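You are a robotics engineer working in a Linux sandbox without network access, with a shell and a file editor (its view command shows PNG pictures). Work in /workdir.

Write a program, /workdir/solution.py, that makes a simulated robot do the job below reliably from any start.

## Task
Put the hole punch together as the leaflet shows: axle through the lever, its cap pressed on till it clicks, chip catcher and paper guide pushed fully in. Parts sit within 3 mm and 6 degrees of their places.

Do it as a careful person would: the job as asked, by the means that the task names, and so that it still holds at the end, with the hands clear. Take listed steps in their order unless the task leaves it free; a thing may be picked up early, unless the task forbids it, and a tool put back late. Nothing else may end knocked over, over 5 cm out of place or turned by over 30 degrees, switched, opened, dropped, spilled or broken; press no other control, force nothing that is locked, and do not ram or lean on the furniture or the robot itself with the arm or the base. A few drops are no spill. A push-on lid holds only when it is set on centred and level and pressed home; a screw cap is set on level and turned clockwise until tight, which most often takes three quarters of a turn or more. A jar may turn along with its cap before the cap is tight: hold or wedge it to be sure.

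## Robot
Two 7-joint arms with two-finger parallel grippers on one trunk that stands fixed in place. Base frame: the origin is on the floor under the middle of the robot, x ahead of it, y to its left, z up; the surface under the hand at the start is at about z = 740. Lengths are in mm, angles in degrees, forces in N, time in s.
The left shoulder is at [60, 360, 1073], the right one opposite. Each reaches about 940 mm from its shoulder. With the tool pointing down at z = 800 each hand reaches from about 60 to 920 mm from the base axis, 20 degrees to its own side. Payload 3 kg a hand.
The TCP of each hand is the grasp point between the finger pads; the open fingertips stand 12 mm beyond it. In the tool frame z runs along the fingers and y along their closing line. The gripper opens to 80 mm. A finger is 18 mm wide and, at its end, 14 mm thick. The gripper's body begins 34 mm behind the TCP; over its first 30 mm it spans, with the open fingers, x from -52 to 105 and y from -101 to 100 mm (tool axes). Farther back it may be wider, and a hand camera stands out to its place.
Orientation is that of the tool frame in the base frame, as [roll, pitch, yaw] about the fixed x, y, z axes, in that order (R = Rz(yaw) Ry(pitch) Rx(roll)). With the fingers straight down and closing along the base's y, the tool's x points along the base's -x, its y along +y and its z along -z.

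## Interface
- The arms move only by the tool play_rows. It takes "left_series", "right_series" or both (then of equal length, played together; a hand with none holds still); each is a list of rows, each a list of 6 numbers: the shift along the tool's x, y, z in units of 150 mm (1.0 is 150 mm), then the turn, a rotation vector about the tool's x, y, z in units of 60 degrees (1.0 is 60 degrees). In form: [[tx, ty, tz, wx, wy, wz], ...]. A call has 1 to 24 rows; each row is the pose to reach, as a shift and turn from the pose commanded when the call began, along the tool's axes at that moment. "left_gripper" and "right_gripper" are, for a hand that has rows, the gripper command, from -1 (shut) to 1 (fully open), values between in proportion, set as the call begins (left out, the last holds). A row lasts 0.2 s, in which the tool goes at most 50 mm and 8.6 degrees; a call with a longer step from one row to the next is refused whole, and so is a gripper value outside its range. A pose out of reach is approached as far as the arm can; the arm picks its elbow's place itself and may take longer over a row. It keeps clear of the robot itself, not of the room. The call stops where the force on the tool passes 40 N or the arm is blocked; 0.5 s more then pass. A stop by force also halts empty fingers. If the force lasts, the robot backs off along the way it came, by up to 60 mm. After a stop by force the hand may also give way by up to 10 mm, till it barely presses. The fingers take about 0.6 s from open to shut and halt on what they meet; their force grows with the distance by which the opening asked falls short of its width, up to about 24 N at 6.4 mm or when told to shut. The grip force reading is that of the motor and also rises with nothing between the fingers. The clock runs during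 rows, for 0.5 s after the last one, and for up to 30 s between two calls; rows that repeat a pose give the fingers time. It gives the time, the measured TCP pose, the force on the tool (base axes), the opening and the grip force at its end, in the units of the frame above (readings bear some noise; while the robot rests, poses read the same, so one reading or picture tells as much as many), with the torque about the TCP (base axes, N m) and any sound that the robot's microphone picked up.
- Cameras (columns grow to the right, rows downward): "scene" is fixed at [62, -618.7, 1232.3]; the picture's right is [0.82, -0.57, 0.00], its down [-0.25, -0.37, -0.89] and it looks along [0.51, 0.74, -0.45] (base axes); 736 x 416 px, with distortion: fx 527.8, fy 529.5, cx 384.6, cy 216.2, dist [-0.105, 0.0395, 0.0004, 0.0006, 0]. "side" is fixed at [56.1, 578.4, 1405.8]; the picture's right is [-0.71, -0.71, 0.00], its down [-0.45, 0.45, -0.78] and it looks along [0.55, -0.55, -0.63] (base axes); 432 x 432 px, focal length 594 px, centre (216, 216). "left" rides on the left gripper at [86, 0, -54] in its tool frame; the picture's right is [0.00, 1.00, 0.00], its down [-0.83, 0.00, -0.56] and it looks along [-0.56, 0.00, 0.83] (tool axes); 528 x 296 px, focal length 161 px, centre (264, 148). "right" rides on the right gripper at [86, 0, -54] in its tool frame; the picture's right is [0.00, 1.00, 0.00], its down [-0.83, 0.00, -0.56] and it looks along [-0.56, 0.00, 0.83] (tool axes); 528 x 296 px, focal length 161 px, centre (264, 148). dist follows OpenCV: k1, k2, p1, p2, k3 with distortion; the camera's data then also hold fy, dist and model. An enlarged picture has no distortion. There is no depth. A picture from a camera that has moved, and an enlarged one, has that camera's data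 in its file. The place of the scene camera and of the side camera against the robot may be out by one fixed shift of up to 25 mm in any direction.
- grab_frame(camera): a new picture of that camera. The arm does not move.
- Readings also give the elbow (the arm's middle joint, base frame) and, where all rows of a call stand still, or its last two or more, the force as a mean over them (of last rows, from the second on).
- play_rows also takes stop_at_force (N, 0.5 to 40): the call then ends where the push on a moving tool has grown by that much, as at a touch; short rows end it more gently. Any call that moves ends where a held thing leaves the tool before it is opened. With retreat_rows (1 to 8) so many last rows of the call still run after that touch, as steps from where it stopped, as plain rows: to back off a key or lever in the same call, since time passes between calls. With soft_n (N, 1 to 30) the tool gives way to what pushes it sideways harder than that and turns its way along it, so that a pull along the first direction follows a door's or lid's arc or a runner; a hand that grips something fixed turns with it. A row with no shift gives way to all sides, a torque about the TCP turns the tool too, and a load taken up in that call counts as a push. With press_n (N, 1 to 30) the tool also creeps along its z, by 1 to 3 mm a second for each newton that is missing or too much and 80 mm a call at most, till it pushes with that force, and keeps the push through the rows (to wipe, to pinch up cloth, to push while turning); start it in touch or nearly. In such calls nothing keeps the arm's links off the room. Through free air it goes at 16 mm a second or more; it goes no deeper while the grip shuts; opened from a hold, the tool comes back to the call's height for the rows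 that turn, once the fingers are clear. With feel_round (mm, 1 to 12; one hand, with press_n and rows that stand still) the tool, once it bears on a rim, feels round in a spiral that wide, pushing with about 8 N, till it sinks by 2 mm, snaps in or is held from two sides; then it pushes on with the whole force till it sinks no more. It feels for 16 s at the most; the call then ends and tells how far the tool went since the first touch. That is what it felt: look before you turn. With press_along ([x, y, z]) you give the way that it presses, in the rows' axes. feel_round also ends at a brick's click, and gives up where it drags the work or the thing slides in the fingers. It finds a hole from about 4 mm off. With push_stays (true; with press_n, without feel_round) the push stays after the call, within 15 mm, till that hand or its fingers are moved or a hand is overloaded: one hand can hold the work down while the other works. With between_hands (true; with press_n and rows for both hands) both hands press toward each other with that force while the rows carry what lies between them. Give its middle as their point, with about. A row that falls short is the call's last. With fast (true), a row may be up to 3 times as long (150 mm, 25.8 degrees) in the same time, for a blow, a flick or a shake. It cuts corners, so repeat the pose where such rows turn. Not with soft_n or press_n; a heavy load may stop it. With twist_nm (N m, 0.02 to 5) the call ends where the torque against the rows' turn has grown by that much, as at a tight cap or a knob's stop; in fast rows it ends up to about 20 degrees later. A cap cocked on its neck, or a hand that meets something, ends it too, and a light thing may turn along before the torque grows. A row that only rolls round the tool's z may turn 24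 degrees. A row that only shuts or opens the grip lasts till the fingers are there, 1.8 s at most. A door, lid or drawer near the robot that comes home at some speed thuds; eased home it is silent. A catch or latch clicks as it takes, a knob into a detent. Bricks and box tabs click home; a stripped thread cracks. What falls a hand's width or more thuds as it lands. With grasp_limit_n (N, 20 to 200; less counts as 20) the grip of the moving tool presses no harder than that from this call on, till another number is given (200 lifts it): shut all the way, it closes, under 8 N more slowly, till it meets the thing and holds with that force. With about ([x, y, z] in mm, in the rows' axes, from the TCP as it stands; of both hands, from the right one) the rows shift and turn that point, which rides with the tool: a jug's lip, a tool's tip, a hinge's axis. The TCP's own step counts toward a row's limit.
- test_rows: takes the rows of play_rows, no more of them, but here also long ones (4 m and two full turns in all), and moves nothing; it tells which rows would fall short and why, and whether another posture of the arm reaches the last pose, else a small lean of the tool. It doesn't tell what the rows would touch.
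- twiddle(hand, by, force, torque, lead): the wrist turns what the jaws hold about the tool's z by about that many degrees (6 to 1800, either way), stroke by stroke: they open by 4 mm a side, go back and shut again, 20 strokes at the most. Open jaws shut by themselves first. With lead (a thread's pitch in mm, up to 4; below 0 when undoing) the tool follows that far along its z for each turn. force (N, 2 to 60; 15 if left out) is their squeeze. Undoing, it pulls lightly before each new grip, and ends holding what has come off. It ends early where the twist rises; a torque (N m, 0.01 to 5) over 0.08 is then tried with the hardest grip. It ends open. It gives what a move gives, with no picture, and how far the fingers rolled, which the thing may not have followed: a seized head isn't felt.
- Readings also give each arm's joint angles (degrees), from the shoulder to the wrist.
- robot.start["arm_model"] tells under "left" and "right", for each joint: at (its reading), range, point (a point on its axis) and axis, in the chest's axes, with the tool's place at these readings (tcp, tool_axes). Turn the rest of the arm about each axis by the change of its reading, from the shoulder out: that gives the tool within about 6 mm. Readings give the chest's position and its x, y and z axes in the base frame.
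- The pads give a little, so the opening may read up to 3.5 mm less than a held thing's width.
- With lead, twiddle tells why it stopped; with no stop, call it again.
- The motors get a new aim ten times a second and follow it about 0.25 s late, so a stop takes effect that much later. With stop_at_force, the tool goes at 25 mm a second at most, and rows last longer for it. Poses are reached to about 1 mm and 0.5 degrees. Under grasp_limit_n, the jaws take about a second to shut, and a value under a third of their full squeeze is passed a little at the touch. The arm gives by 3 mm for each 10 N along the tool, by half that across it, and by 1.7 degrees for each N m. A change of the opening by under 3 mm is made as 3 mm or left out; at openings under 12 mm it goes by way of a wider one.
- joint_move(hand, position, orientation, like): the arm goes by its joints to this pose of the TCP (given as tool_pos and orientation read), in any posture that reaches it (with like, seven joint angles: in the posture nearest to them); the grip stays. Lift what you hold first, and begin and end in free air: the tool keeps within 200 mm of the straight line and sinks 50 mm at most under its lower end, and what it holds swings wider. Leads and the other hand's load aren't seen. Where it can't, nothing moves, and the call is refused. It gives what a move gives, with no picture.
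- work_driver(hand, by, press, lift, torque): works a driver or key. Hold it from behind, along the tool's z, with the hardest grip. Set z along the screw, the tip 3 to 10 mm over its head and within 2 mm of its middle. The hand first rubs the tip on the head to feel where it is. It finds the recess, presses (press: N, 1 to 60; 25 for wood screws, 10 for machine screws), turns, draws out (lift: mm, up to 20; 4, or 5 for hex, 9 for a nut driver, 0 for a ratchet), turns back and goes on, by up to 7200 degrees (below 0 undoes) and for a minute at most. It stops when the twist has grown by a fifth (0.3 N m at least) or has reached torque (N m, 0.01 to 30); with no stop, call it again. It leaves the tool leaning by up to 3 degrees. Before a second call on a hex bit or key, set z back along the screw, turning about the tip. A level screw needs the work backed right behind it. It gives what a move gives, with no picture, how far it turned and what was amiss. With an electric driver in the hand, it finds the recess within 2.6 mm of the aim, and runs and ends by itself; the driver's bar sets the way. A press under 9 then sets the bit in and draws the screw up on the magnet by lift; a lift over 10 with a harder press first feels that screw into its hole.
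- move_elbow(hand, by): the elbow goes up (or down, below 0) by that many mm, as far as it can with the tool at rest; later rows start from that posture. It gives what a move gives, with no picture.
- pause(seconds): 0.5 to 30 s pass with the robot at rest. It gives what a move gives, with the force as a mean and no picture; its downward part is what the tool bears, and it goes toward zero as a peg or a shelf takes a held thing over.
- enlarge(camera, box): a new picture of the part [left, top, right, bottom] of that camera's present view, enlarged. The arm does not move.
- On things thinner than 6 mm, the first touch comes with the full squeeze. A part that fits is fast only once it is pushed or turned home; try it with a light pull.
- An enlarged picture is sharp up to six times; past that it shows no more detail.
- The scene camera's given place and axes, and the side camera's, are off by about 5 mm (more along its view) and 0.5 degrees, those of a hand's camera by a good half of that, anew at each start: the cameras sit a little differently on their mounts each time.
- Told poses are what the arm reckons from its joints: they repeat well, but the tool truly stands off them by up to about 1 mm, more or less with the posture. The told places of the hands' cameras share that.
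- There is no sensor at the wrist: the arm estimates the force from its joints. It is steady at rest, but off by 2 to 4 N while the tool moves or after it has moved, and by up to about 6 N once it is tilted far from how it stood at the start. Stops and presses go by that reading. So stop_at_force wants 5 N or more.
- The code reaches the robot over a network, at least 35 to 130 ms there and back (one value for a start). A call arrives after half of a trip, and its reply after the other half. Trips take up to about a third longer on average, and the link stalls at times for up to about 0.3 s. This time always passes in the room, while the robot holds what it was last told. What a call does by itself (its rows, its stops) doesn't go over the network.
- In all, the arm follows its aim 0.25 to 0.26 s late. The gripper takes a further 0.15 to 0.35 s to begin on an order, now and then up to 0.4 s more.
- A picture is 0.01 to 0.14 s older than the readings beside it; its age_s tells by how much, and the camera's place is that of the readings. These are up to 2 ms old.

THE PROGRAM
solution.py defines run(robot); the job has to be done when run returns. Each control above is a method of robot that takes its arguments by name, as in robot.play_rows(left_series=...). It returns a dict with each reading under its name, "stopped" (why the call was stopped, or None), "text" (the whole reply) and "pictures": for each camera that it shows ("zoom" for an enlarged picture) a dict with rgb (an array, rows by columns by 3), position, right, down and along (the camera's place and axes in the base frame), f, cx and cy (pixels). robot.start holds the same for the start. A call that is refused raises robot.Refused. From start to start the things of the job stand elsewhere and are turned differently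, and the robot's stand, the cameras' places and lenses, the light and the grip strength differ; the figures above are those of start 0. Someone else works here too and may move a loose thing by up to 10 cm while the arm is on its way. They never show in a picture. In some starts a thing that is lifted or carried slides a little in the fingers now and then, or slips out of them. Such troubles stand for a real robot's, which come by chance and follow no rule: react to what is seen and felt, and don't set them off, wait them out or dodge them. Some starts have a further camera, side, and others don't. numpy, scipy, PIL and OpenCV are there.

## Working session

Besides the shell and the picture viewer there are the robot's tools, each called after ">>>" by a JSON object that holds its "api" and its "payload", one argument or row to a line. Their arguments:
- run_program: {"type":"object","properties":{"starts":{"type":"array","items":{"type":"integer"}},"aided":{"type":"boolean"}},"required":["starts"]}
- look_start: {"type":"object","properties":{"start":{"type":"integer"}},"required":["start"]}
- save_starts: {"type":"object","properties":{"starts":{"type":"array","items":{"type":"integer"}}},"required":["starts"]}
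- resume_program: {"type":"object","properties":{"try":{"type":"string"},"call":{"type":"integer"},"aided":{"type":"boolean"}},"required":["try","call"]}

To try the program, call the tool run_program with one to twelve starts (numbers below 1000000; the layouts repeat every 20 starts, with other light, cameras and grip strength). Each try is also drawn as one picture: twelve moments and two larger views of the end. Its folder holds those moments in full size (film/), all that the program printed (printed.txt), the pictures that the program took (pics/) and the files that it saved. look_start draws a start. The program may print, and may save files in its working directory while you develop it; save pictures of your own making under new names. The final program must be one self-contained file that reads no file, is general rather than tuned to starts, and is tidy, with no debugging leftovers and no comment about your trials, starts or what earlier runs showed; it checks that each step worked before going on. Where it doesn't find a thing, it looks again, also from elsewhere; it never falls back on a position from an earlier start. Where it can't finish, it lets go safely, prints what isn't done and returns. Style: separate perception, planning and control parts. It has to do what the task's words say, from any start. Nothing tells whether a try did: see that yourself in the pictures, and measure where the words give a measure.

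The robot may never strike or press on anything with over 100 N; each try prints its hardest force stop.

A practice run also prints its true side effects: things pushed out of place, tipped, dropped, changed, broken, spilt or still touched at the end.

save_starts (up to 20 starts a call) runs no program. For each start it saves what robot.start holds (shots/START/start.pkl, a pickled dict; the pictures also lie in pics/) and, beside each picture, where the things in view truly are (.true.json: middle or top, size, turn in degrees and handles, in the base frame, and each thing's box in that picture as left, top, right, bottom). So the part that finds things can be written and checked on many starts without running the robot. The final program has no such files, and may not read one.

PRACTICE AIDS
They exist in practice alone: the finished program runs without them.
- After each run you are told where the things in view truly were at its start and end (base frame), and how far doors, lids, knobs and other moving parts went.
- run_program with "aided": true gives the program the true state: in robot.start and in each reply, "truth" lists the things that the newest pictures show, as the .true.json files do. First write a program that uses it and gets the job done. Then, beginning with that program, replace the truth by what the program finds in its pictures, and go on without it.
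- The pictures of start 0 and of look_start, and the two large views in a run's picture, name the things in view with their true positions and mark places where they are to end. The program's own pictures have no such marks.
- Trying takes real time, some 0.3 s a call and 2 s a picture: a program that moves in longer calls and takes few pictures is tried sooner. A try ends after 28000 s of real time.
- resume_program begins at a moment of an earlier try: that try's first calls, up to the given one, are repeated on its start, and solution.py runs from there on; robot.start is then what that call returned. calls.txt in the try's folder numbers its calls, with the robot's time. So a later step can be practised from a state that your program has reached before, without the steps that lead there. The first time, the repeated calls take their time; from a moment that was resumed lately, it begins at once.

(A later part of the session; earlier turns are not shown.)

```bash
cd /workdir/dev; cat src/60_job.py
```

```text
# ======================================================================================================================
# The job
# ======================================================================================================================

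STEPS = ("spring", "pin", "lever", "axle", "cap", "catcher", "guide")
IN_HAND = np.array([2, 0.5, 2, 1.5, 5, 1.5])
ON_BOARD, SLIDING = (3, 3, 1.2, 0.15, 0.15, 1), (1, 1, 0.05, 0.01, 0.01, 0.5)
GIVE = 0.55
HOME = 1.8
SETBACKS = 14


class Assembly(Cell):
    """Picks the parts up and fits them. `frame` is the frame as the last close pictures showed it."""

    def __init__(self, robot):
        super().__init__(robot)
        self.frame = self.carried = self.last_sight = None
        self.last_seen = np.zeros(3)

    # ---- Taking and leaving

    def pick(self, thing, plan):
        """Grips a part and lifts it, unless a last look shows it to lie the other way round."""
        arm, scene = plan.arm, self.scene
        self.park(arm.other)
        target = plan.origin @ plan.grasp
        up = unit(Z - target[:3, 1] * target[2, 1])
        arm.jaws(plan.width + SLACK + 1)
        self.travel(arm, shifted(target, 35 * up))
        view = self.picture(arm, cube(apply(thing.pose, thing.shape.corners), 6))
        body = Body(thing.shape, plan.origin, (1.5, 1.5, 0.05, 0.2, 0.2, 2))
        body.search([view], (5, 5, 0, 0, 0, 0), np.ones(6), 1, 0.2)
        if body.share(refine([view], [body], (1.5, 1, 0.7), view.station)) < 0.15:
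            raise Setback(f"the {thing.kind} is no longer there")
        thing.pose = right_way_round([view], body.pose, body.pose) if thing.kind == "cap" else body.pose
        if thing.pose is not body.pose:
            return
        target = body.pose @ plan.grasp
        arm.line(shifted(target, 20 * up))
        if arm.reach(target, 5, stop_at_force=8) and gap(arm.tool, target)[0] > 2.5:
            raise Setback(f"the fingers met something at the {thing.kind}")
        grip = inverse(shifted(target, (arm.tool - target)[:3, 3])) @ body.pose
        grip[1, 3] = inverse(plan.grasp)[1, 3]
        arm.jaws(0)
        if not plan.width - 4.5 < arm.opening < plan.width + 2:
            arm.jaws(plan.width + SLACK)
            raise Setback(f"the {thing.kind} is not gripped")
        scene.things.remove(thing)
        scene.mistakes.clear()
        arm.load, self.carried = Body(thing.shape, grip, IN_HAND, arm.hand), (thing, plan)
        self.last_sight = self.picture(arm, cube(apply(arm.tool @ grip, thing.shape.corners), 15))
        if arm.shift(30 * Z, 8):
            raise Setback(f"the {thing.kind} did not come up")

    def let_go(self):
        thing, plan = self.carried
        arm = plan.arm
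        thing.pose = arm.tool @ arm.load.pose
        self.scene.things.append(thing)
        self.carried = arm.load = arm.way_out = None
        arm.jaws(plan.width + SLACK - 2)
        arm.shift(40 * Z, 10)

    def put_down(self, target):
        arm = self.carried[1].arm
        self.travel(arm, shifted(target, 20 * Z))
        arm.line(shifted(target, 0.3 * Z), 3, stop_at_force=6)
        self.let_go()

    # ---- Fitting

    def track_frame(self, views, trusted, again=False):
        """Fits the frame to close pictures, and returns them with their cameras corrected."""
        self.frame = Body(SHAPES["frame"], *((self.frame.pose, SLIDING) if again else (self.scene.frame, ON_BOARD)))
        self.frame.search(views, (14, 14, 0, 0, 0, 4.5), np.full(6, 1.5), 1.5, 0.5 if again else 0.05)
        views = refine(register(views, self.frame, trusted), [self.frame], (3, 2, 1.2), trusted)
        if self.frame.share(views) < 0.22:
            raise Setback("the frame is not where it was")
        before = [place for _, place in self.scene.solids()]
        self.scene.move_frame(self.frame.pose)
        for view in views:
            view.blockers = [item for item in view.blockers if not any(item[1] is old for old in before)] + self.scene.solids()
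        return views

    def measure(self, arm, views, again=False):
        """Fits the frame and the part in the hand to pictures of both, of which the first is that hand's own."""
        views = self.track_frame(views, arm.station, again)
        load, expected, fits = arm.load, arm.load.pose, []
        swing = 80 / max(np.linalg.norm(apply(expected, load.shape.corners), axis=1).max(), 20)
        slid = load.has_slid(self.last_sight, views[0])
        for slip in (1, 2.5) if slid else (0.02 if again else 0.4,):
            load.pose, load.spreads = expected, IN_HAND * min(slip, 1)
            limits, doubt = slip * np.array([6, 0, 6, 0, 12, 0]), 0.05 / load.shape.trust ** 0.6
            load.search(views, limits, (1.2, 1, 1.2, 1, swing, 1), 1.2, doubt)
            share = load.share(refine(views, [self.frame, load], (2, 1.5, 1, 0.7, 0.5), arm.station))
            fits.append((share / slip ** 0.25, load.pose, self.frame.pose))
        share, load.pose, self.frame.pose = max(fits, key=lambda fit: fit[0])
        self.last_sight = views[0]
        if slid and share < 0.14:
            load.pose = expected
            raise Setback("the part is not in the hand as it should be")

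    def tool_at(self, distance, like=None):
        """The tool pose that holds the carried part at a distance from home."""
        thing, plan = self.carried
        goal = self.frame.pose @ plan.seat.before(distance)
        return tool_for(thing.kind, plan.arm.load.pose, goal, plan.arm.tool if like is None else like)

    def line_up(self):
        """Takes the carried part into the mouth of its seat with both cameras on it; tells whether it went in."""
        thing, plan = self.carried
        arm, helper, seat = plan.arm, plan.arm.other, plan.seat
        self.frame = Body(SHAPES["frame"], self.scene.frame, ON_BOARD)
        focus = apply(self.frame.pose, seat.mouth(helper.side))

        def pictures(camera):
            held = apply(arm.tool @ arm.load.pose, thing.shape.corners)
            if thing.kind in ("spring", "pin"):
                zones = [np.vstack([held, cube(focus, 32)])]
            elif camera is arm:
                zones = [np.vstack([held, cube(focus, 50)])]
            else:
                zones = [np.vstack([held, cube([focus, apply(self.frame.pose, 30 * Z)], 45)]), cube(focus, 28)]
            return [self.picture(camera, zone) for zone in zones]

        self.travel(arm, self.tool_at(seat.stages[0], plan.goal @ plan.grasp))
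        views = pictures(arm)
        subjects = [(self.frame.shape, self.frame.pose, 35), (thing.shape, arm.tool @ arm.load.pose, 65)]
        for _ in self.tour(helper, focus, subjects, 190, [views[0].camera[:3, 3]]):
            views += pictures(helper)
        self.measure(arm, views)
        last = self.tool_at(plan.short)
        if gap(arm.load.pose, inverse(plan.grasp))[1] > 8 and np.isinf(Terrain(self.scene).hand_costs(last, plan.width + 6)[0]):
            raise Setback(f"the {thing.kind} has slid in the fingers")
        for stage, nearer in zip(seat.stages, seat.stages[1:]):
            arm.reach(self.tool_at(stage))
            arm.way_out = self.tool_at(seat.stages[0])
            if arm.reach(self.tool_at(nearer), 4, stop_at_force=8):
                return False
            self.measure(arm, pictures(arm) + pictures(helper), again=True)
            if seat.offsets(thing.shape, inverse(self.frame.pose) @ arm.tool @ arm.load.pose)[0] > nearer + 4:
                return False
        arm.reach(self.tool_at(seat.stages[-1]))
        return True

    def insert(self):
        """Takes the carried part to its seat and lets it go there."""
        thing, plan = self.carried
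        arm, seat = plan.arm, plan.seat
        if not any(self.line_up() for _ in range(3)):
            raise Setback(f"the {thing.kind} does not go in")
        if seat.brace:
            self.brace(arm.other, seat, self.tool_at(plan.short))
            if plan.short:
                arm.line(self.tool_at(plan.short), 5, stop_at_force=15)
            else:
                thing.clicked = self.push(arm, self.tool_at(0), seat)
        else:
            arm.line(self.tool_at(0.5), 2.5, stop_at_force=7)
        self.let_go()
        thing.seat, thing.short = seat, plan.short
        self.scene.move_frame(self.frame.pose)

    def touch(self, arm, point, direction, opening, short, without=(), other_goal=None):
        """Brings the fingertips to a distance from where they would bear on an upright face, and returns that pose."""
        other = arm.other
        goals = np.array([other.tool, other.tool if other_goal is None else other_goal])
        other_balls = other.kinematics.balls(other.kinematics.solve(goals, other.angles)[0])
        target = plan_touch(arm, Terrain(self.scene, without), point, direction, opening, other_balls)
        if target is None:
            raise Setback("there is no room for the fingers")
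        arm.withdraw()
        arm.jaws(opening)
        self.travel(arm, shifted(target, -(short + 10) * direction))
        arm.way_out = arm.tool
        arm.reach(shifted(target, -short * direction), 3, stop_at_force=8)
        return target

    def brace(self, arm, seat, other_goal=None):
        point, opening = seat.brace
        against = -self.frame.pose[:3, :3] @ seat.way
        self.touch(arm, apply(self.frame.pose, point), against, opening, 0.5, other_goal=other_goal)

    def push(self, arm, home, seat):
        """Pushes toward the tool pose at which a part is home, and on against the other hand; tells whether it clicked."""
        way = self.frame.pose[:3, :3] @ seat.way
        arm.line(shifted(home, -6 * way), 8, stop_at_force=17)
        clicked, give = arm.clicked(), GIVE * seat.force * way
        return arm.press((home - arm.tool)[:3, 3] + give, -give, seat.force) or clicked

    def press_home(self, thing):
        """Pushes a part that sticks out of the frame with the fingertips, while the other hand holds against it."""
        seat = thing.seat
        arm = next(arm for arm in self.arms if arm.hand in seat.hands)
        end = apply(self.frame.pose @ seat.pose, GRIPS[thing.kind][0][0][:3, 3] * (0, 1, 1) + thing.shape.corners[:, 0].max() * X)
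        self.park(arm)
        self.brace(arm.other, seat)
        home = self.touch(arm, end, self.frame.pose[:3, :3] @ seat.way, 0, max(thing.short, 0) + 3, [thing])
        thing.clicked = self.push(arm, home, seat) or thing.clicked
        thing.short = 0.0
        for hand in (arm, arm.other):
            hand.withdraw()

    def examine(self, thing, least_share=0.22):
        """Looks whether a fitted part is on its seat and how far from home; if it is not, it counts as loose."""
        scene, seat = self.scene, thing.seat
        end = apply(thing.pose, GRIPS[thing.kind][0][0][:3, 3])
        arm = self.nearer_arm(end)
        mouth = apply(scene.frame, seat.mouth(arm.side))
        subjects = [(thing.shape, thing.pose, 50), (SHAPES["frame"], scene.frame, 50)]
        views = self.two_views(arm, (mouth + end) / 2, subjects, np.vstack([cube(mouth, 40), cube(end, 25)]), 190)
        views = self.track_frame(views, views[0].station)
        body = Body(thing.shape, self.frame.pose @ seat.pose, (1, 1, 1, 1.5, 1.5, 1.5))
        depths = np.arange(-6, max(seat.stages[-1], thing.short + 10), 1.0)
        body.choose(views, np.array([self.frame.pose @ seat.before(depth) for depth in depths]), 1.2,
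                    np.exp(-0.2 * np.minimum(np.abs(depths - thing.short) / 5, 1)))
        thing.share = body.share(refine(views, [body], (2, 1.5, 1, 0.7), views[0].station))
        thing.pose = body.pose
        thing.short, aside = seat.offsets(thing.shape, inverse(self.frame.pose) @ body.pose)
        if thing.share < least_share or aside > 3 or (abs(thing.short) > 2.8 and not seat.brace):
            thing.seat = None
            raise Setback(f"the {thing.kind} is not on its seat")

    def secure(self, thing):
        """Checks a fitted part, and presses it home if it is to be pushed and is not."""
        self.examine(thing)
        for presses in range(3):
            silent = thing.kind == "cap" and not thing.clicked and not presses
            if not thing.seat.brace or (thing.short < HOME and not silent):
                return
            self.press_home(thing)
            self.examine(thing)
        if thing.short >= HOME:
            raise Setback(f"the {thing.kind} does not go home")

    def fell_into_place(self, kind):
        """Looks whether a part that was lost sits on a free seat."""
        for seat in self.scene.free_seats(kind):
            thing = Thing(kind, self.scene.frame @ seat.pose)
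            thing.seat = seat
            self.scene.things.append(thing)
            try:
                self.examine(thing, 0.3)
            except Setback:
                self.scene.things.remove(thing)
            else:
                self.secure(thing)
                return True
        return False

    def locate(self, kind):
        """A loose part of this kind, seen from close by, or None if it turns out to be on its seat."""
        thing = self.confirm(kind)
        if thing is None:
            self.survey()
            thing = self.confirm(kind)
        if thing is None and self.fell_into_place(kind):
            return None
        for spot in hiding_places(self.scene, self.last_seen):
            if thing is None:
                self.search_at(spot, kind)
                thing = self.confirm(kind)
        if thing is None:
            self.scene.mistakes.clear()
            raise Setback(f"no {kind} is to be found")
        return thing

    def fit(self, kind):
        """Takes a part one leg of its way: to its seat, or to a place where it can be gripped better."""
        thing = self.locate(kind)
        if thing is None:
            return
        self.last_seen = thing.middle
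        plan = plan_transfer(self.scene, self.arms, thing, self.scene.free_seats(kind))
        if plan is None:
            self.scene.dismiss(thing)
            raise Setback(f"the {kind} cannot be gripped")
        self.pick(thing, plan)
        if self.carried and plan.seat:
            self.insert()
            self.secure(thing)
        elif self.carried:
            self.put_down(plan.goal @ plan.grasp)

    # ---- The whole job

    def clear_hands(self):
        """Puts down what is carried and takes both hands away."""
        if self.carried:
            thing, plan = self.carried
            if plan.arm.opening < plan.width - 5:
                self.carried = plan.arm.load = None
                self.last_seen = plan.arm.tool[:3, 3]
            plan.arm.withdraw()
            self.park(plan.arm.other)
            if self.carried:
                self.put_down(plan_rest(self.scene, plan.arm, thing.kind, plan.origin))
        for arm in sorted(self.arms, key=lambda arm: -arm.tool[2, 3]):
            self.park(arm)

    def missing(self):
        return [kind for kind in STEPS for _ in range(KIT[kind] - len(self.scene.fitted(kind)))]

    def work(self):
        """Takes stock, checks the parts that nothing holds in yet, and fits the rest."""
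        if self.scene.board is not None:
            self.clear_hands()
        self.survey()
        step = STEPS.index((self.missing() or STEPS[-1:])[0])
        for kind in STEPS[max(step - 1, 0):step + 1]:
            for thing in self.scene.fitted(kind):
                self.secure(thing)
        for _ in range(3 * len(self.missing())):
            if self.missing():
                self.fit(self.missing()[0])
        self.clear_hands()

    def give_up(self):
        """Lets go of everything as safely as can be, and tells what is left to do."""
        for _ in range(3 * (self.scene.board is not None)):
            with contextlib.suppress(Setback):
                self.clear_hands()
        short = [thing.kind for thing in self.scene.things if thing.seat and thing.seat.brace and thing.short >= HOME]
        print("Not done:", ", ".join(short + self.missing()) or "the last check")


def run(robot):
    assembly = Assembly(robot)
    for _ in range(SETBACKS):
        try:
            assembly.work()
        except Setback as setback:
            print(f"Setback: {setback}.")
        else:
            if not assembly.missing():
                return
    assembly.give_up()
```

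```bash
cd /workdir/dev; cat src/50_cell.py src/40_arm.py src/36_routes.py
```

```text
# ======================================================================================================================
# Control: both arms at the table
# ======================================================================================================================

def cube(centres, half):
    """The corners of a box round each of the points."""
    return (np.reshape(centres, (-1, 1, 3)) + half * np.array(list(itertools.product((-1, 1), repeat=3)))).reshape(-1, 3)


class Cell:
    """The two arms and what is known of the table; moves among the things and looks at them."""

    def __init__(self, robot):
        self.arms = left, right = Arm(robot, "left"), Arm(robot, "right")
        left.other, right.other = right, left
        self.scene = Scene()

    def travel(self, arm, target, terrain=None, tolerance=3):
        """Takes a hand to a pose, over whatever is in the way; failing that, from a fresh start at its home."""
        terrain = terrain or Terrain(self.scene)
        arm.withdraw()
        for attempt in range(2):
            if attempt:
                self.park(arm, terrain)
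            poses = plan_route(arm, terrain, target)
            if poses:
                self.follow(arm, poses)
                if max(gap(arm.tool, target)) < tolerance:
                    return
        raise Setback("the arm does not get there")

    @staticmethod
    def follow(arm, poses, **options):
        arm.station = object()
        stopped = arm.play(poses + poses[-1:] * 2, **options)
        if stopped:
            raise Setback(f"a move was stopped: {stopped}")
        arm.raise_elbow()

    def park(self, arm, terrain=None, yielding=False):
        """Takes a hand home; the other one makes way first if it must and is free to."""
        arm.withdraw()
        for _ in range(3):
            if gap(arm.tool, arm.home)[0] < 10:
                break
            terrain, other = terrain or Terrain(self.scene), arm.other
            poses = plan_route(arm, terrain, arm.home)
            if poses is None and not (yielding or other.load or other.way_out is not None):
                self.park(other, terrain, True)
                poses = plan_route(arm, terrain, arm.home)
            if poses:
                self.follow(arm, poses)
            else:
                above = shifted(arm.tool, max(950 - arm.tool[2, 3], 0) * Z)
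                poses = plan_route(arm, terrain, arm.home, 5) or between(arm.tool, above, 30) + between(above, arm.home)
                self.follow(arm, poses, stop_at_force=12)
        if gap(arm.tool, arm.home)[0] > 100:
            raise Setback("the arm does not get home")
        if np.abs(arm.angles - arm.parked).max() > 40:
            arm.straighten()

    def nearer_arm(self, point):
        """The arm on the point's side, with the other one out of its way."""
        arm = self.arms[0 if point[1] > 0.6 * self.scene.board[1, 3] else 1]
        self.park(arm.other)
        return arm

    def picture(self, arm, points):
        return arm.view(arm.enlargement(*arm.framing(points)), self.scene.solids())

    def viewpoints(self, arm, terrain, focus, subjects, distance, eyes=()):
        """Tool poses from which a camera sees the subjects well, at the distance or farther off; the best first."""
        other = arm.other
        _, joints, _ = other.kinematics.forward(other.angles[None])
        forearm = Shape()
        forearm.round(joints[0, 3], joints[0, 4], 65, edges=False)
        blockers = self.scene.solids() + other.solids() + [(SHAPES["camera"], other.tool), (forearm.finish(), np.eye(4))]
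        tools = plan_views(arm, terrain, focus, subjects, blockers, eyes, distance + np.array([0, 55, 120]))
        if not len(tools):
            raise Setback("there is no place to look from")
        return tools

    def face(self, arm, terrain, tools):
        """Takes a hand near enough to the first of the viewpoints that it can get to."""
        arm.withdraw()
        for tool in tools[:6]:
            poses = plan_route(arm, terrain, tool)
            if poses:
                self.follow(arm, poses)
                distance, angle = gap(arm.tool, tool)
                if distance < 40 and angle < 20:
                    return
                self.park(arm, terrain)
        self.travel(arm, tools[0], terrain, 40)

    def tour(self, arm, focus, subjects, distance, eyes=()):
        """Stops at two viewpoints on different sides of the subjects, the better one last."""
        terrain = Terrain(self.scene)
        best = self.viewpoints(arm, terrain, focus, subjects, distance, eyes)
        second = self.viewpoints(arm, terrain, focus, subjects, distance, [*eyes, apply(best[0], MOUNT[:3, 3])])
        for tools in (second, best):
            self.face(arm, terrain, tools)
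            yield

    def two_views(self, arm, focus, subjects, zone, distance):
        return [self.picture(arm, zone) for _ in self.tour(arm, focus, subjects, distance)][::-1]

    def get_bearings(self):
        """Calibrates the cameras and finds the frame roughly."""
        for arm in self.arms:
            arm.shift(max(1100 - arm.tool[2, 3], 0) * Z)
            self.follow(arm, between(arm.tool, hand_pose((560, arm.side * 260, 1130), 0, -21)))
            arm.calibrate()
        for x in (560, 400, 700):
            for arm in self.arms:
                self.follow(arm, between(arm.tool, hand_pose((x, arm.side * 260, 1130), 0, -21)))
            spot = blue_spot([arm.wide_view() for arm in self.arms], TABLE_HEIGHT + BOARD_THICKNESS)
            if spot is not None:
                return spot
        raise Setback("the frame is not to be seen")

    def survey(self):
        """Finds the frame and all loose parts from above, and the first time also what stands about them."""
        scene, first = self.scene, self.scene.board is None
        centre = self.get_bearings() - 50 * X if first else scene.board[:3, 3] - 20 * X
        for arm in sorted(self.arms, key=lambda arm: arm.side * (arm.tool[1, 3] - centre[1])):
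            target = hand_pose(centre + (0, arm.side * 170, 380), 0, -21)
            if first:
                self.follow(arm, between(arm.tool, target))
            else:
                self.travel(arm, target, tolerance=20)
            arm.jaws(80)
        wides = [arm.wide_view() for arm in self.arms]
        views = [arm.view(arm.mosaic((37, 100, 163))) for arm in self.arms]
        spot = blue_spot(wides, centre[2])
        frame = None if spot is None else find_frame(views, spot, [thing for thing in scene.things if thing.seat])
        if frame is None:
            raise Setback("the frame is not to be seen")
        if first:
            scene.board = find_board(views, frame)
            scene.leaflet, scene.clutter = find_leaflet(scene, wides), find_clutter(scene, wides)
        scene.move_frame(frame)
        find_parts(scene, views)

    def search_at(self, spot, kind):
        """Looks for a kind of part round a spot, from close by."""
        arm, terrain = self.nearer_arm(spot), Terrain(self.scene)
        try:
            self.face(arm, terrain, self.viewpoints(arm, terrain, spot, [(SHAPES["patch"], pose(spot), np.inf)], 250))
        except Setback:
            return
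        view = arm.view(arm.mosaic((94, 157)), self.scene.solids())
        add_parts(self.scene, kind, [top_view(self.scene, view, spot - 150, spot + 150, spot[2] + 6)], 0.25)

    def inspect(self, thing):
        """Looks at a loose part from two sides; tells whether it is there, and corrects its pose."""
        zone = cube(apply(thing.pose, thing.shape.corners), 10)
        subjects = [(thing.shape, thing.pose, np.inf)]
        views = self.two_views(self.nearer_arm(thing.middle), thing.middle, subjects, zone, 155 + thing.shape.extent)
        found = recognise(self.scene, thing, views)
        thing.pose, thing.share = self.scene.snap(thing.kind, found.pose), found.share
        return found.share > 0.27 and self.scene.has_room_for(thing)

    def confirm(self, kind):
        """A loose part of this kind that a close look bears out, if there is one."""
        for thing in self.scene.loose(kind):
            if self.inspect(thing):
                return thing
            self.scene.dismiss(thing)
        return None


# ======================================================================================================================
# Control: one arm
# ======================================================================================================================

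ROWS = 24


class Setback(Exception):
    """Something did not go as planned."""


class Arm:
    """An arm with its gripper and camera; `load` is the body that it holds, `way_out` the pose by which it leaves."""

    def __init__(self, robot, hand):
        self.robot, self.hand = robot, hand
        self.side = 1 if hand == "left" else -1
        self.kinematics = Kinematics(robot.start, hand)
        self.home = hand_pose((430, self.side * 440, 1100), -self.side * 25, -15)
        self.parked = self.kinematics.postures(self.home[None])[0][0]
        self.mount, self.station = MOUNT, object()
        self.load = self.way_out = self.other = None
        self.read(robot.start)

    def read(self, reply):
        rotation = Rotation.from_euler("xyz", reply[self.hand + "_orientation"], degrees=True).as_matrix()
        self.tool = pose(reply[self.hand + "_tool_pos"], rotation)
        self.angles = np.array(reply[self.hand + "_joint angles"], float)
        self.opening = reply[self.hand + "_gripper_width"]
        self.force = np.array(reply[self.hand + "_force"], float)

    def call(self, control, **arguments):
        """Runs one of the robot's controls; returns why it was stopped, if it was."""
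        try:
            self.reply = control(**arguments)
        except self.robot.Refused as refusal:
            raise Setback(f"a move was refused: {refusal}") from refusal
        for arm in (self, self.other):
            arm.read(self.reply)
        return self.reply["stopped"]

    def series(self, poses):
        return {self.hand + "_series": [(as_six(inverse(self.tool) @ p) / np.repeat([150, 60], 3)).tolist() for p in poses]}

    def play(self, poses, **options):
        """Moves through poses, as far as the arm keeps up with them; returns why it was stopped, if it was."""
        for first in range(0, len(poses), ROWS):
            distance, angle = gap(self.tool, poses[first])
            if distance > 49.5 or angle > 8.5:
                break
            stopped = self.call(self.robot.play_rows, **self.series(poses[first:first + ROWS]), **options)
            if stopped:
                return stopped
        return None

    def press(self, shift, other_shift, force):
        """Moves both hands at once, until one of them pushes with the force; tells whether there was a click."""
        shares = np.arange(1, ROWS + 1) / ROWS
        self.call(self.robot.play_rows, stop_at_force=force, **self.series([shifted(self.tool, s * shift) for s in shares]),
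                  **self.other.series([shifted(self.other.tool, s * other_shift) for s in shares]))
        return self.clicked()

    def clicked(self):
        return any(sound in str(self.reply.get("heard")) for sound in ("snap", "click"))

    def line(self, target, step=30.0, **options):
        return self.play(between(self.tool, target, step, step / 4) + [target], **options)

    def shift(self, offset, step=30.0, **options):
        return self.line(shifted(self.tool, offset), step, **options)

    def reach(self, target, step=10.0, **options):
        """Moves straight to a pose nearby and takes up what is left of the way."""
        stopped = self.line(target, step, **options)
        for _ in range(2):
            distance, angle = gap(self.tool, target)
            if not stopped and distance + 2 * angle > 0.6:
                stopped = self.line(target, step, **options)
        return stopped

    def withdraw(self):
        """Backs out of a tight place, if it is in one."""
        way_out, self.way_out = self.way_out, None
        if way_out is not None:
            self.line(way_out, 8)

    def raise_elbow(self):
        """Brings the elbow back up if it has swung far to one side."""
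        for _ in range(3):
            if 45 < abs(self.angles[2]) < 135 and abs(self.angles[1]) > 20:
                self.call(self.robot.move_elbow, hand=self.hand, by=300)

    def straighten(self):
        """At home, takes up the usual posture again."""
        angles = Rotation.from_matrix(self.home[:3, :3]).as_euler("xyz", degrees=True)
        self.call(self.robot.joint_move, hand=self.hand, position=self.home[:3, 3].tolist(),
                  orientation=angles.tolist(), like=self.parked.tolist())

    def jaws(self, opening):
        self.play([self.tool] * 3, **{self.hand + "_gripper": float(np.clip(opening / 40 - 1, -1, 1))})

    def balls(self):
        return self.kinematics.balls(self.angles, self.load)

    def solids(self):
        """The hand's shapes and poses, with its load."""
        opening = round(self.opening)
        return [(fingers_shape(opening), self.tool), (SHAPES["palm"], self.tool)] + (
            [(self.load.shape, self.tool @ self.load.pose)] if self.load else [])

    def enlargement(self, centre, zoom):
        half = np.round(WIDE_SIZE / zoom / 2)
        centre = np.round(np.clip(centre, half, WIDE_SIZE - half))
        box = [int(v) for v in np.r_[centre - half, centre + half]]
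        return self.robot.enlarge(camera=self.hand, box=box)["pictures"]["zoom"]

    def mosaic(self, rows):
        """One sharp picture from a pair of enlargements at each of these rows of the camera's view."""
        return stitch([self.enlargement((column, row), 4) for row in rows for column in (204, 324)])

    def framing(self, points):
        """The middle and the zoom of the largest enlargement that shows these points."""
        local = apply(inverse(self.tool @ self.mount), points)
        pixels = np.clip(WIDE_SIZE / 2 + WIDE_FOCAL * local[:, :2] / np.maximum(local[:, 2:], 20), 0, WIDE_SIZE)
        zoom = np.min(WIDE_SIZE / (np.ptp(pixels, axis=0) + 4))
        return (pixels.min(axis=0) + pixels.max(axis=0)) / 2, np.clip(zoom, 1.2, 6)

    def view(self, picture, blockers=()):
        tools = {arm.hand: arm.tool for arm in (self, self.other)}
        blockers = list(blockers) + self.solids() + self.other.solids() + [(SHAPES["camera"], self.other.tool)]
        return View(picture, self.tool @ self.mount, tools, self.station, blockers)

    def wide_view(self):
        return self.view(self.robot.grab_frame(camera=self.hand)["pictures"][self.hand])

    def calibrate(self):
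        """Finds the camera's true pose on the tool from pictures of the fingers."""
        shots = []
        for opening, zoom in ((14, 4.0), (80, 2.3)):
            self.jaws(opening)
            self.play([self.tool] * 3)
            shots.append((View(self.enlargement((264, 218), zoom), np.eye(4)), self.opening))
        self.mount = fit_mount(shots)


# ======================================================================================================================
# Planning: viewpoints, pushes and routes
# ======================================================================================================================

WRIST = np.array([0, 0, -215, 1.0])


def plan_views(arm, terrain, focus, subjects, blockers, taken, distances):
    """The tool poses from which the arm's camera sees the subjects from a new direction, the best first.

    A subject is a shape, its pose, and how far beyond its edge nearest to the focus the others count. `taken` are
    earlier camera places.
    """
    tools = []
    for yaw, elevation, distance in itertools.product(range(0, 360, 20), (20, 35, 50, 65, 82), distances):
        tool = hand_pose((0, 0, 0), yaw, 48 - elevation)
        tools.append(shifted(tool, focus - apply(tool @ MOUNT, distance * unit((0, -0.14, 1)))))
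    tools = np.array(tools)
    wrists, other_wrist = tools[:, :3] @ WRIST, arm.other.tool[:3] @ WRIST
    crossing = np.maximum(1 - arm.side * (wrists[:, 1] - other_wrist[1]) / 200, 0)
    costs = 0.6 * reach_costs(arm, tools, terrain, arm.other.balls(), 55) + crossing ** 2
    for i in np.flatnonzero(np.isfinite(costs)):
        eye = apply(tools[i], MOUNT[:3, 3])
        costs[i] += terrain.hand_costs(shifted(tools[i], -15 * Z), arm.opening)[0]
        costs[i] += 0.6 * np.log(np.linalg.norm(eye - focus))
        for old in taken:
            costs[i] -= 0.8 * np.log(0.1 + np.sin(np.radians(angle_between(eye - focus, old - focus))) ** 2)
        for subject in subjects if np.isfinite(costs[i]) else ():
            costs[i] -= np.log(0.01 + visibility(eye, focus, blockers, *subject))
    return tools[costs.argsort()[:np.isfinite(costs).sum()]]


def visibility(eye, focus, blockers, shape, place, radius):
    """The share of a shape's edges near the focus that is seen from the eye."""
    apart = np.linalg.norm(apply(place, shape.points) - focus, axis=1)
    near = np.flatnonzero(apart < apart.min() + radius)
    near, local = near[::len(near) // 90 + 1], apply(inverse(place), eye)
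    points = shape.edge_points(local, near)
    seen = ~shape.hides(points, local) & ~hidden(apply(place, points), eye, blockers, shape)
    return np.mean(seen * np.linalg.norm(np.cross(shape.tangents[near], unit(points - local)), axis=1))


def plan_touch(arm, terrain, point, direction, opening, other_balls):
    """The tool pose whose fingertips bear on a point of an upright face, pushing along a level direction."""
    heading = np.degrees(np.arctan2(direction[1], direction[0]))
    tools = []
    for tilt, side, rise in itertools.product((20, 30, 40, 50, 60), (1, -1), (0, 3)):
        tool = hand_pose((0, 0, 0), heading + 90 - 90 * side, side * tilt)
        tools.append(shifted(tool, point + rise * Z - apply(tool, (-9 * side, 0, 12))))
    costs = reach_costs(arm, np.array(tools), terrain, other_balls) + np.tile([0, 0.3], len(tools) // 2)
    costs += [terrain.hand_costs(shifted(tool, -4 * direction), opening)[0] for tool in tools]
    return tools[costs.argmin()] if np.isfinite(costs.min()) else None


def plan_route(arm, terrain, target, margin=25):
    """Poses that lead to the target: up, across at the least height that is clear, and down; None if there are none.

    The way keeps the margin from the other arm, or as much as its ends do, if need be by a bend to the arm's side.
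    """
    goal = arm.kinematics.postures(target[None])[0][0]
    margin = min(margin, arm_gaps(arm, np.array([arm.angles, goal]), arm.other.balls(), terrain).min() - 3)
    (lean, yaw), (last_lean, last_yaw) = lean_and_yaw(arm.tool), lean_and_yaw(target)
    swung = [lean_and_yaw(tool)[1] for tool in arm.kinematics.forward(np.linspace(arm.angles, goal, 12))[0]]
    last_yaw += 360 * round((np.unwrap([yaw] + swung, period=360)[-1] - last_yaw) / 360)
    start, end = arm.tool[:3, 3], target[:3, 3]
    outline = [terrain.PALM, fingers_shape(round(arm.opening)).skin(5.0)]
    outline = np.vstack(outline + ([apply(arm.load.pose, arm.load.shape.skin(7.0))] if arm.load else []))
    heights = np.arange(min(start[2], end[2]), 1250, 20)
    for bend, height in sorted(itertools.product((0, 70, 160), heights), key=sum):
        first, last = (np.r_[point[:2], max(point[2], height)] for point in (start, end))
        steps = max((np.linalg.norm(end - start) + np.pi * bend) / (34 if arm.load else 45),
                    (abs(last_yaw - yaw) + np.linalg.norm(last_lean - lean)) / 7)
        way = [pose(first + t * (last - first) + np.sin(np.pi * t) * bend * arm.side * Y)
               @ nudge(np.r_[0, 0, 0, lean + t * (last_lean - lean)]) @ hand_pose((0, 0, 0), yaw + t * (last_yaw - yaw))
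               for t in np.linspace(0, 1, int(steps) + 2)]
        if any(terrain.room(apply(tool, outline) - 10 * Z)[0] < len(terrain.MARGINS) for tool in way):
            continue
        poses = between(arm.tool, way[0], 30) + way[1:] + between(way[-1], target, 30)
        angles, reached = arm.kinematics.solve(np.array(poses), np.linspace(arm.angles, goal, len(poses)), 25)
        if reached.mean() > 0.85 and arm_gaps(arm, angles, arm.other.balls(), terrain).min() > margin:
            return poses
    return None
```

```bash
cd /workdir/dev; cat src/34_grasps.py src/32_clearance.py src/30_kinematics.py
```

```text
# ======================================================================================================================
# Planning: grasps and transfers
# ======================================================================================================================

# The lines on which the pads can bear, the best first: a frame at the line's middle whose y is the closing line, the
# line's length, and the part's width there.
GRIPS = {
    "spring": [(pose((10, 0, 0)), 20, 13.7), (pose((10, 0, 0)) @ turn(Z, 90), 10, 20)],
    "pin": [(pose((43.1, 0, 0)), 9.8, 15.7)],
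    "lever": [(pose((x, 0, z)) @ turn(Y, -15), 18, width) for x, z, width in ((67, 8.7, 34), (82, 12.6, 34), (116, 22.4, 36.6))],
    "axle": [(pose((140.2, 0, 0)), 14.3, 17.9)],
    "cap": [(pose((8.4, 0, 0)), 16.8, 17.8)],
    "catcher": [(pose((123, 0, 14)), 15.8, 30.4)],
    "guide": [(pose((137.4, 0, 15)), 12.8, 21.4)],
}
SLACK = 11.0


class Seat:
    """Where a part belongs on the frame, and how it gets there.

    It is lined up at each of the `stages`, distances from home of which the first two leave it clear of the frame, and
    may be let go as far as `short` from home. `brace` is where the other hand's fingertips hold the frame against the
    push of `force` newtons, and their opening.
    """

    def __init__(self, place, way, stages, hands=("left", "right"), short=0.0, brace=None, force=0.0, span=0.0):
        self.pose, self.way, self.stages, self.hands = place, way, stages, hands
        self.short, self.brace, self.force, self.span = short, brace, force, span

    def mouth(self, side):
        """Where the part enters the frame; of a seat that spans the frame, the end on this side."""
        return self.before(self.stages[1])[:3, 3] + side * self.span * (Y - Z / 3)

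    def before(self, distance):
        return shifted(self.pose, -distance * self.way)

    def offsets(self, shape, place):
        """How far a part at a pose on the frame is from home along the way, and how far beside the way."""
        offset = apply(self.pose, shape.middle) - apply(place, shape.middle)
        return offset @ self.way, np.linalg.norm(np.cross(offset, self.way))


SEATS = {
    "spring": [Seat(pose((15, y, 44.6)) @ UPRIGHT, -Z, (20, 8)) for y in (-40, 40)],
    "pin": [Seat(pose((15, y, 26.2)) @ UPRIGHT, -Z, (55, 43, 23)) for y in (-40, 40)],
    "lever": [Seat(pose((57, 0, 79.1)) @ turn(Z, 180), -Z, (44, 32, 11), span=50)],
    "axle": [Seat(pose((57, 72, 79.1)) @ turn(Z, -90), Y, (150, 138, 117), ("right",), 0, ((57, 61, 79), 18), 18)],
    "cap": [Seat(pose((57, 62, 79.1)) @ turn(Z, 90), -Y, (27, 15), ("left",), 0, ((57, -75.3, 79), 0), 30)],
    "catcher": [Seat(pose((15, 54.2, 4.4)) @ turn(Z, -90), Y, (132, 120, 101), ("right",), 45, ((6, 61, 15), 16), 27)],
    "guide": [Seat(pose((-43.4, -29.5, 4.4)) @ turn(Z, 90), -Y, (108, 96, 77), ("left",), 0, ((-45, -61, 15), 16), 27)],
}


class Grasps:
    """Grasps of a part that differ only by a shift: a tool pose in the part's frame, the shifts, and their costs.

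    The shallow ones pinch a small round part above its middle, which does for getting it out of a tight place.
    """

    SHIFTS = np.array([(x, 0, z) for x in range(-6, 11, 2) for z in range(16)], float)
    SHALLOW = SHIFTS[:, 2] > 10

    def __init__(self, kind, rank, angle, yaw):
        line, length, self.width = GRIPS[kind][rank]
        self.tool = line @ turn(Y, angle) @ hand_pose((0, 0, 0), yaw)
        self.shifts = self.SHIFTS * (1, 1, 1 if abs(angle) <= 90 else -1) @ line[:3, :3].T
        back, shifts = inverse(self.tool), (self.shifts @ self.tool[:3, :3])[:, None]
        contact = apply(back @ line, np.outer(np.linspace(-0.5, 0.5, 21) * length, X)) - shifts
        inset = np.min([9 - np.abs(contact[..., 0]), 12 - contact[..., 2], contact[..., 2] + 7], axis=0)
        bearing = np.clip(inset / 4, 0, 1).mean(axis=1) * length
        self.costs = np.where(bearing > 2.5, 8 / np.maximum(bearing, 1), np.inf) - 0.01 * inset.max(axis=1) + 0.6 * rank
        pinches = self.costs[self.SHIFTS[:, 2] == 8][:, None] + 4 + np.arange(5)
        self.costs[self.SHALLOW] = pinches.ravel() if kind in SMALL and abs(angle) < 15 else np.inf
        skin = apply(back, SHAPES[kind].skin(7.0))
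        for shape, margin in ((fingers_shape(round(self.width + 6)), 1), (SHAPES["palm"], 4), (SHAPES["camera"], 4)):
            near = skin[shape.distance(skin) < 20]
            if len(near):
                self.costs[shape.distance((near - shifts).reshape(-1, 3)).reshape(len(shifts), -1).min(axis=1) < margin] = np.inf


@functools.cache
def grasps_of(kind):
    angles = np.arange(-90, 91, 11.25) if kind in ROUND else np.arange(-180, 180, 15)
    families = [Grasps(kind, rank, angle, yaw) for rank in range(len(GRIPS[kind])) for angle in angles for yaw in (0, 180)]
    return [family for family in families if np.isfinite(family.costs).any()]


def equivalents(kind, place):
    """The poses in which a part would look the same."""
    places = [levelled(kind, place) @ turn(X, spin) for spin in range(0, 360, 18)] if kind in ROUND else [place]
    return places + [end_for_end(kind, p) for p in places] * (kind == "spring")


def rate_holds(arm, terrain, kind, places, approach=STILL):
    """For every grasp, the cost of holding the part at the best of these places, and which place that is.

    The hand also has to fit at the places moved by each shift of the approach.
    """
    families = grasps_of(kind)
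    table = np.full((len(places), len(families), len(Grasps.SHIFTS)), np.inf)
    least = np.full(len(families), np.inf)
    tools = np.array(places)[:, None] @ np.array([family.tool for family in families])
    chosen = np.argwhere((tools[..., 2, 2] < -0.35) & (np.abs(tools[..., 2, 1]) < 0.4))
    if len(chosen):
        candidates = tools[tuple(chosen.T)]
        costs = reach_costs(arm, candidates, terrain) + 2 * np.abs(candidates[:, 2, 1])
        for (i, j), cost in zip(chosen[costs.argsort()], np.sort(costs)):
            if cost < least[j] + 0.1:
                usable = np.isfinite(families[j].costs)
                shifts = families[j].shifts[usable] @ places[i][:3, :3].T
                table[i, j, usable] = cost + np.max([terrain.hand_costs(
                    shifted(tools[i, j], back), families[j].width + SLACK, shifts) for back in approach], axis=0)
                least[j] = table[:, j].min()
    return table.min(axis=0), table.argmin(axis=0)


class Transfer:
    """An arm's best way of taking a part from one of its equivalent poses to one of several others."""

    def __init__(self, arm, kind, origins, goals, takes, gives):
        families = grasps_of(kind)
        costs = np.array([family.costs for family in families]) + takes[0] + gives[0]
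        best = np.unravel_index(costs.argmin(), costs.shape)
        family = families[best[0]]
        self.arm, self.cost, self.width = arm, costs[best], family.width
        self.seat, self.short = None, 0.0
        self.grasp = shifted(family.tool, family.shifts[best[1]])
        self.origin, self.goal = origins[takes[1][best]], goals[gives[1][best]]


def resting_poses(scene, terrain, kind):
    """Free places at which a part can be put down to be gripped anew."""
    shape = SHAPES[kind]
    postures = [turn(Z, heading) for heading in range(0, 360, 45)] + [UPRIGHT] * (kind in ("spring", "cap"))
    for spot in terrain.flat_spots(shape.extent + 30, scene.board[:2, 3] * (1, 0.5) - (130, 0), 3):
        for posture in postures:
            yield scene.settle(kind, pose(spot) @ posture @ pose(-shape.middle), 10 * (kind in ("pin", "axle", "lever")))


def plan_transfer(scene, arms, thing, seats):
    """How to take a part to a free seat, or else to a place from which it can go there next."""
    kind, terrain = thing.kind, Terrain(scene, [thing])
    origins = equivalents(kind, thing.pose)
    takes = {arm: rate_holds(arm, terrain, kind, origins) for arm in arms}
    endings = []
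    for seat, arm in itertools.product(seats, arms):
        for short in {seat.short, seat.short / 2, 0} if arm.hand in seat.hands else ():
            goals = equivalents(kind, scene.frame @ seat.before(short))
            approach = np.outer(np.arange(0, seat.stages[0] - short + 15, 16), -scene.frame[:3, :3] @ seat.way)
            costs, which = rate_holds(arm, terrain, kind, goals, approach if seat.brace else STILL)
            endings.append((arm, goals, (np.where(Grasps.SHALLOW, np.inf, costs + short / 100), which), seat, short))

    def onward(places, holds):
        plans = [Transfer(arm, kind, places, goals, holds[arm], gives) for arm, goals, gives, _, _ in endings]
        for plan, ending in zip(plans, endings):
            plan.seat, plan.short = ending[3:]
        return min(plans, key=lambda plan: plan.cost)

    best = onward(origins, takes)
    least = best.cost - 2.5
    for place in resting_poses(scene, terrain, kind) if best.cost > 5 else ():
        places = equivalents(kind, place)
        holds = {arm: rate_holds(arm, terrain, kind, places) for arm in arms}
        first = min((Transfer(arm, kind, origins, places, takes[arm], holds[arm]) for arm in arms), key=lambda plan: plan.cost)
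        cost = 0.5 * first.cost + onward(places, holds).cost
        if cost < least:
            best, least = first, cost
    return best if np.isfinite(best.cost) else None


def plan_rest(scene, arm, kind, origin):
    """The tool pose at which an arm can best put down what it holds: at a free place, or where it came from."""
    terrain = Terrain(scene)
    places = [alike for place in (origin, *resting_poses(scene, terrain, kind)) for alike in equivalents(kind, place)]
    tools = np.array(places) @ inverse(arm.load.pose)
    tools = tools[tools[:, 2, 2] < min(-0.35, tools[:, 2, 2].min() + 0.1)]
    costs = reach_costs(arm, tools, terrain) + 2 * np.abs(tools[:, 2, 1])
    costs += np.minimum([terrain.hand_costs(tool, arm.opening + SLACK)[0] for tool in tools], 10)
    return tools[costs.argmin()]


def tool_for(kind, grip, goal, tool):
    """The tool pose that brings a part, held at `grip`, to a goal; a round part spins as little as can be from `tool`."""
    if kind in ROUND:
        held = tool @ grip
        swing = turn(np.cross(held[:3, 0], goal[:3, 0]), angle_between(held[:3, 0], goal[:3, 0]))
        goal = pose(goal[:3, 3], swing[:3, :3] @ held[:3, :3])
    return goal @ inverse(grip)


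# ======================================================================================================================
# Planning: clearance
# ======================================================================================================================

STILL = np.zeros((1, 3))


class Terrain:
    """The heights of everything on the table, also widened by several margins."""

    MARGINS = (1, 3, 7, 18)
    SIZE = np.array([1000, 1400])
    FINGER_COSTS = np.array([np.inf, 0.8, 0.25, 0, 0])
    PALM_COSTS = np.array([np.inf, np.inf, 0.8, 0.25, 0])
    PALM = np.vstack([SHAPES["palm"].skin(9.0), SHAPES["camera"].skin(7.0)])

    def __init__(self, scene, without=()):
        self.origin = np.round(scene.board[:2, 3] - self.SIZE / 2)
        self.heights = np.full(self.SIZE, scene.table, np.float32)
        np.maximum.at(self.heights, self.cells(scene.clutter), scene.clutter[:, 2])
        self.heights = cv2.dilate(self.heights, np.ones((15, 15)))
        for shape, place in scene.surroundings() + scene.solids(without):
            self.add(shape, place @ pose(-6 * X) if shape is SHAPES["leaflet"] else place)
        discs = [cv2.getStructuringElement(cv2.MORPH_ELLIPSE, (2 * margin + 1,) * 2) for margin in self.MARGINS]
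        self.widened = np.dstack([cv2.dilate(self.heights, disc) for disc in discs])

    def cells(self, points):
        return tuple(np.moveaxis(np.clip(points[..., :2] - self.origin + 0.5, 0, self.SIZE - 1).astype(int), -1, 0))

    def add(self, shape, place):
        for planes, rings in zip(shape.planes @ inverse(place), shape.rings):
            rows, columns = (slice(c.min(), c.max() + 1) for c in self.cells(apply(place, np.vstack(rings))))
            x, y = np.ogrid[rows, columns]
            a, b, c, d = np.unique(planes, axis=0).T[..., None, None]
            c = np.where(np.abs(c) < 1e-4, 1e-4, c)
            levels = -(a * (x + self.origin[0]) + b * (y + self.origin[1]) + d) / c
            top, bottom = np.where(c > 0, levels, np.inf).min(axis=0), np.where(c < 0, levels, -np.inf).max(axis=0)
            self.heights[rows, columns] = np.maximum(self.heights[rows, columns], np.where(top > bottom, top, 0))

    def room(self, points, shifts=STILL):
        """For each shift of the points, how many of the margins they keep from everything."""
        near = points[points[:, 2] + shifts[:, 2].min() < self.widened[self.cells(points)][:, -1]]
        moved = near + shifts[:, None]
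        return (moved[..., 2:] > self.widened[self.cells(moved)]).all(axis=1).sum(axis=1)

    def hand_costs(self, tool, opening, shifts=STILL):
        """How tight it is for the hand at each shift of a pose; infinite where it would touch."""
        fingers = apply(tool, fingers_shape(round(opening)).skin(5.0))
        return (self.FINGER_COSTS[self.room(fingers - 1.2 * Z, shifts)]
                + self.PALM_COSTS[self.room(apply(tool, self.PALM) - 4 * Z, shifts)])

    def flat_spots(self, radius, near, count):
        """Places with nothing round them within the radius, the nearest to a point first."""
        steps = cv2.morphologyEx(self.heights, cv2.MORPH_GRADIENT, np.ones((3, 3))) > 0.3
        free = cv2.distanceTransform((~steps).astype(np.uint8), cv2.DIST_L2, 5)[::10, ::10]
        spots = np.argwhere(free > radius) * 10 + self.origin
        for _ in range(count):
            spot = spots[np.linalg.norm(spots - near, axis=1).argmin()]
            yield np.r_[spot, self.heights[self.cells(spot)]]
            spots = spots[np.linalg.norm(spots - spot, axis=1) > 80]


def arm_gaps(arm, angles, other_balls, terrain):
    """For each posture, how far the arm keeps from the other arm's balls and its forearm from the things."""
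    (balls, radii), (others, other_radii) = arm.kinematics.balls(angles, arm.load), other_balls
    apart = np.linalg.norm(balls[:, :, None] - others.reshape(-1, 3), axis=3)
    apart -= radii[:, None] + np.tile(other_radii, len(others))
    links = len(Kinematics.ARM_BALLS)
    rims = balls[:, :links, None] + radii[:links, None, None] * np.array([-Z, X - 0.5 * Z, Y - 0.5 * Z, -Y - 0.5 * Z])
    above = rims[..., 2] - terrain.widened[terrain.cells(rims)][..., -1]
    return np.minimum(apart.min(axis=(1, 2)), above.min(axis=(1, 2)))


def reach_costs(arm, tools, terrain, other_balls=None, least_gap=12):
    """How awkward each tool pose is for the arm; the other arm is parked unless its balls are given."""
    angles, strain = arm.kinematics.postures(tools)
    gaps = arm_gaps(arm, angles, other_balls or arm.other.kinematics.balls(arm.other.parked), terrain)
    leans = np.degrees(np.arccos(np.clip(-tools[:, 2, 2], -1, 1)))
    crowding = np.where(gaps < least_gap, np.inf, 3 * np.maximum(1 - gaps / (least_gap + 70), 0) ** 2)
    return strain + crowding + 0.5 * (leans / 60) ** 2


# ======================================================================================================================
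# Planning: kinematics
# ======================================================================================================================

class Kinematics:
    """One arm's joints, worked for many postures at once."""

    EASY = np.array([0, 10, 0, 110, 0, 60, -45.0])
    PULL = np.array([0.4, 0, 1, 0, 0.6, 0.1, 0.05])
    ARM_BALLS = ((1, 2, 0.5, 75), (1, 2, 1, 75), (3, 4, 0, 75), (3, 4, 0.25, 70), (3, 4, 0.5, 65), (3, 4, 0.75, 65), (3, 4, 1, 70))
    HAND_BALLS = np.array([(0, 0, -215, 65), (0, 0, -140, 52), (-15, 0, -72, 48), (4, 62, -72, 55), (4, -62, -72, 55),
                           (92, 0, -68, 28), (0, 20, -12, 26), (0, -20, -12, 26)], float)

    def __init__(self, start, hand):
        model = start["arm_model"][hand]
        chest = pose(start["chest position"], np.array(start["chest axes"], float).T)
        self.zero = np.array(model["at"], float)
        self.low, self.high = np.array(model["range"], float).T
        self.anchors = apply(chest, model["point"])
        self.axes = unit(np.array(model["axis"], float) @ chest[:3, :3].T)
        self.tool = chest @ pose(model["tcp"], Rotation.from_matrix(np.array(model["tool_axes"], float).T).as_matrix())

    def forward(self, angles):
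        """Tool poses, and the joints' anchor points and axes."""
        turns = np.radians(angles - self.zero)
        rotation, shift = np.tile(np.eye(3), (len(angles), 1, 1)), np.zeros((len(angles), 3))
        anchors, axes = [], []
        for anchor, axis, angle in zip(self.anchors, self.axes, turns.T):
            anchors.append(rotation @ anchor + shift)
            axes.append(rotation @ axis)
            cross = np.cross(np.eye(3), axis)
            rotation = rotation @ (np.eye(3) + np.sin(angle)[:, None, None] * cross
                                   + (1 - np.cos(angle))[:, None, None] * (cross @ cross))
            shift = anchors[-1] - rotation @ anchor
        tools = np.tile(np.eye(4), (len(angles), 1, 1))
        tools[:, :3, :3], tools[:, :3, 3] = rotation, shift
        return tools @ self.tool, np.stack(anchors, axis=1), np.stack(axes, axis=1)

    def balls(self, angles, load=None):
        """The centres (for each posture) and the radii of balls that enclose the arm, the hand and its load."""
        tools, anchors, _ = self.forward(np.atleast_2d(angles))
        links = [anchors[:, a] + share * (anchors[:, b] - anchors[:, a]) for a, b, share, _ in self.ARM_BALLS]
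        hand = self.HAND_BALLS
        if load:
            hand = np.vstack([hand, np.insert(apply(load.pose, load.shape.skin(25.0)), 3, 0, axis=1)])
        centres = hand[:, :3] @ tools[:, :3, :3].transpose(0, 2, 1) + tools[:, None, :3, 3]
        radii = np.r_[[ball[3] for ball in self.ARM_BALLS], hand[:, 3]]
        return np.concatenate([np.stack(links, axis=1), centres], axis=1), radii

    def solve(self, targets, angles, rounds=26):
        """Postures for the target poses, found from the given ones, and whether each reaches its target."""
        angles = np.array(np.broadcast_to(angles, (len(targets), 7)), float)
        low, high = self.low + 4, self.high - 4
        for step in range(rounds + 1):
            tools, anchors, axes = self.forward(angles)
            twist = Rotation.from_matrix(targets[:, :3, :3] @ tools[:, :3, :3].transpose(0, 2, 1)).as_rotvec()
            error = np.hstack([(targets[:, :3, 3] - tools[:, :3, 3]) / 300, twist])
            if step == rounds:
                return angles, np.linalg.norm(error, axis=1) < 0.004
            jacobian = np.concatenate([np.cross(axes, tools[:, None, :3, 3] - anchors) / 300, axes], axis=2)
            crowding = np.maximum(low + 25 - angles, 0) - np.maximum(angles - high + 25, 0)
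            wish = np.radians(0.12 * self.PULL * (self.EASY - angles) + 0.3 * crowding) * (step < rounds - 4)
            freedom = np.clip(np.minimum(angles - low, high - angles) / 8, 0.05, 1)[..., None]
            left = error - np.einsum("nj,njk->nk", wish, jacobian)
            gram = jacobian.transpose(0, 2, 1) @ (jacobian * freedom) + 1e-3 * np.eye(6)
            change = wish + ((jacobian * freedom) @ np.linalg.solve(gram, left[..., None]))[..., 0]
            change *= np.minimum(1, 0.4 / np.maximum(np.abs(change).max(axis=1, keepdims=True), 1e-9))
            angles = np.clip(angles + np.degrees(change), low, high)

    def strain(self, angles):
        """How awkward postures are: near joint limits, with a straight elbow or wrist, or with the elbow swung aside."""
        room = np.minimum(angles - self.low, self.high - angles)
        return (np.sum(np.maximum(1 - room / 25, 0) ** 2, axis=1) * 2 + np.maximum(1 - (angles[:, 3] - 27) / 25, 0) ** 2
                + 1.5 * np.maximum(1 - angles[:, 5] / 28, 0) ** 2 + (angles[:, 2] / 70) ** 2 + (angles[:, 4] / 130) ** 2)

    def postures(self, targets):
        """The easiest posture for each target, and its strain (infinite where it is out of reach)."""
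        seeds = [self.EASY + (0, 0, 0, 0, bend, 0, roll) for bend, roll in ((0, -70), (0, 70), (90, -80), (-90, 80))]
        angles, reached = self.solve(np.tile(targets, (len(seeds), 1, 1)), np.repeat(seeds, len(targets), axis=0))
        strain = np.where(reached, self.strain(angles), np.inf).reshape(len(seeds), -1)
        best = strain.argmin(axis=0), np.arange(len(targets))
        return angles.reshape(len(seeds), -1, 7)[best], strain[best]
```

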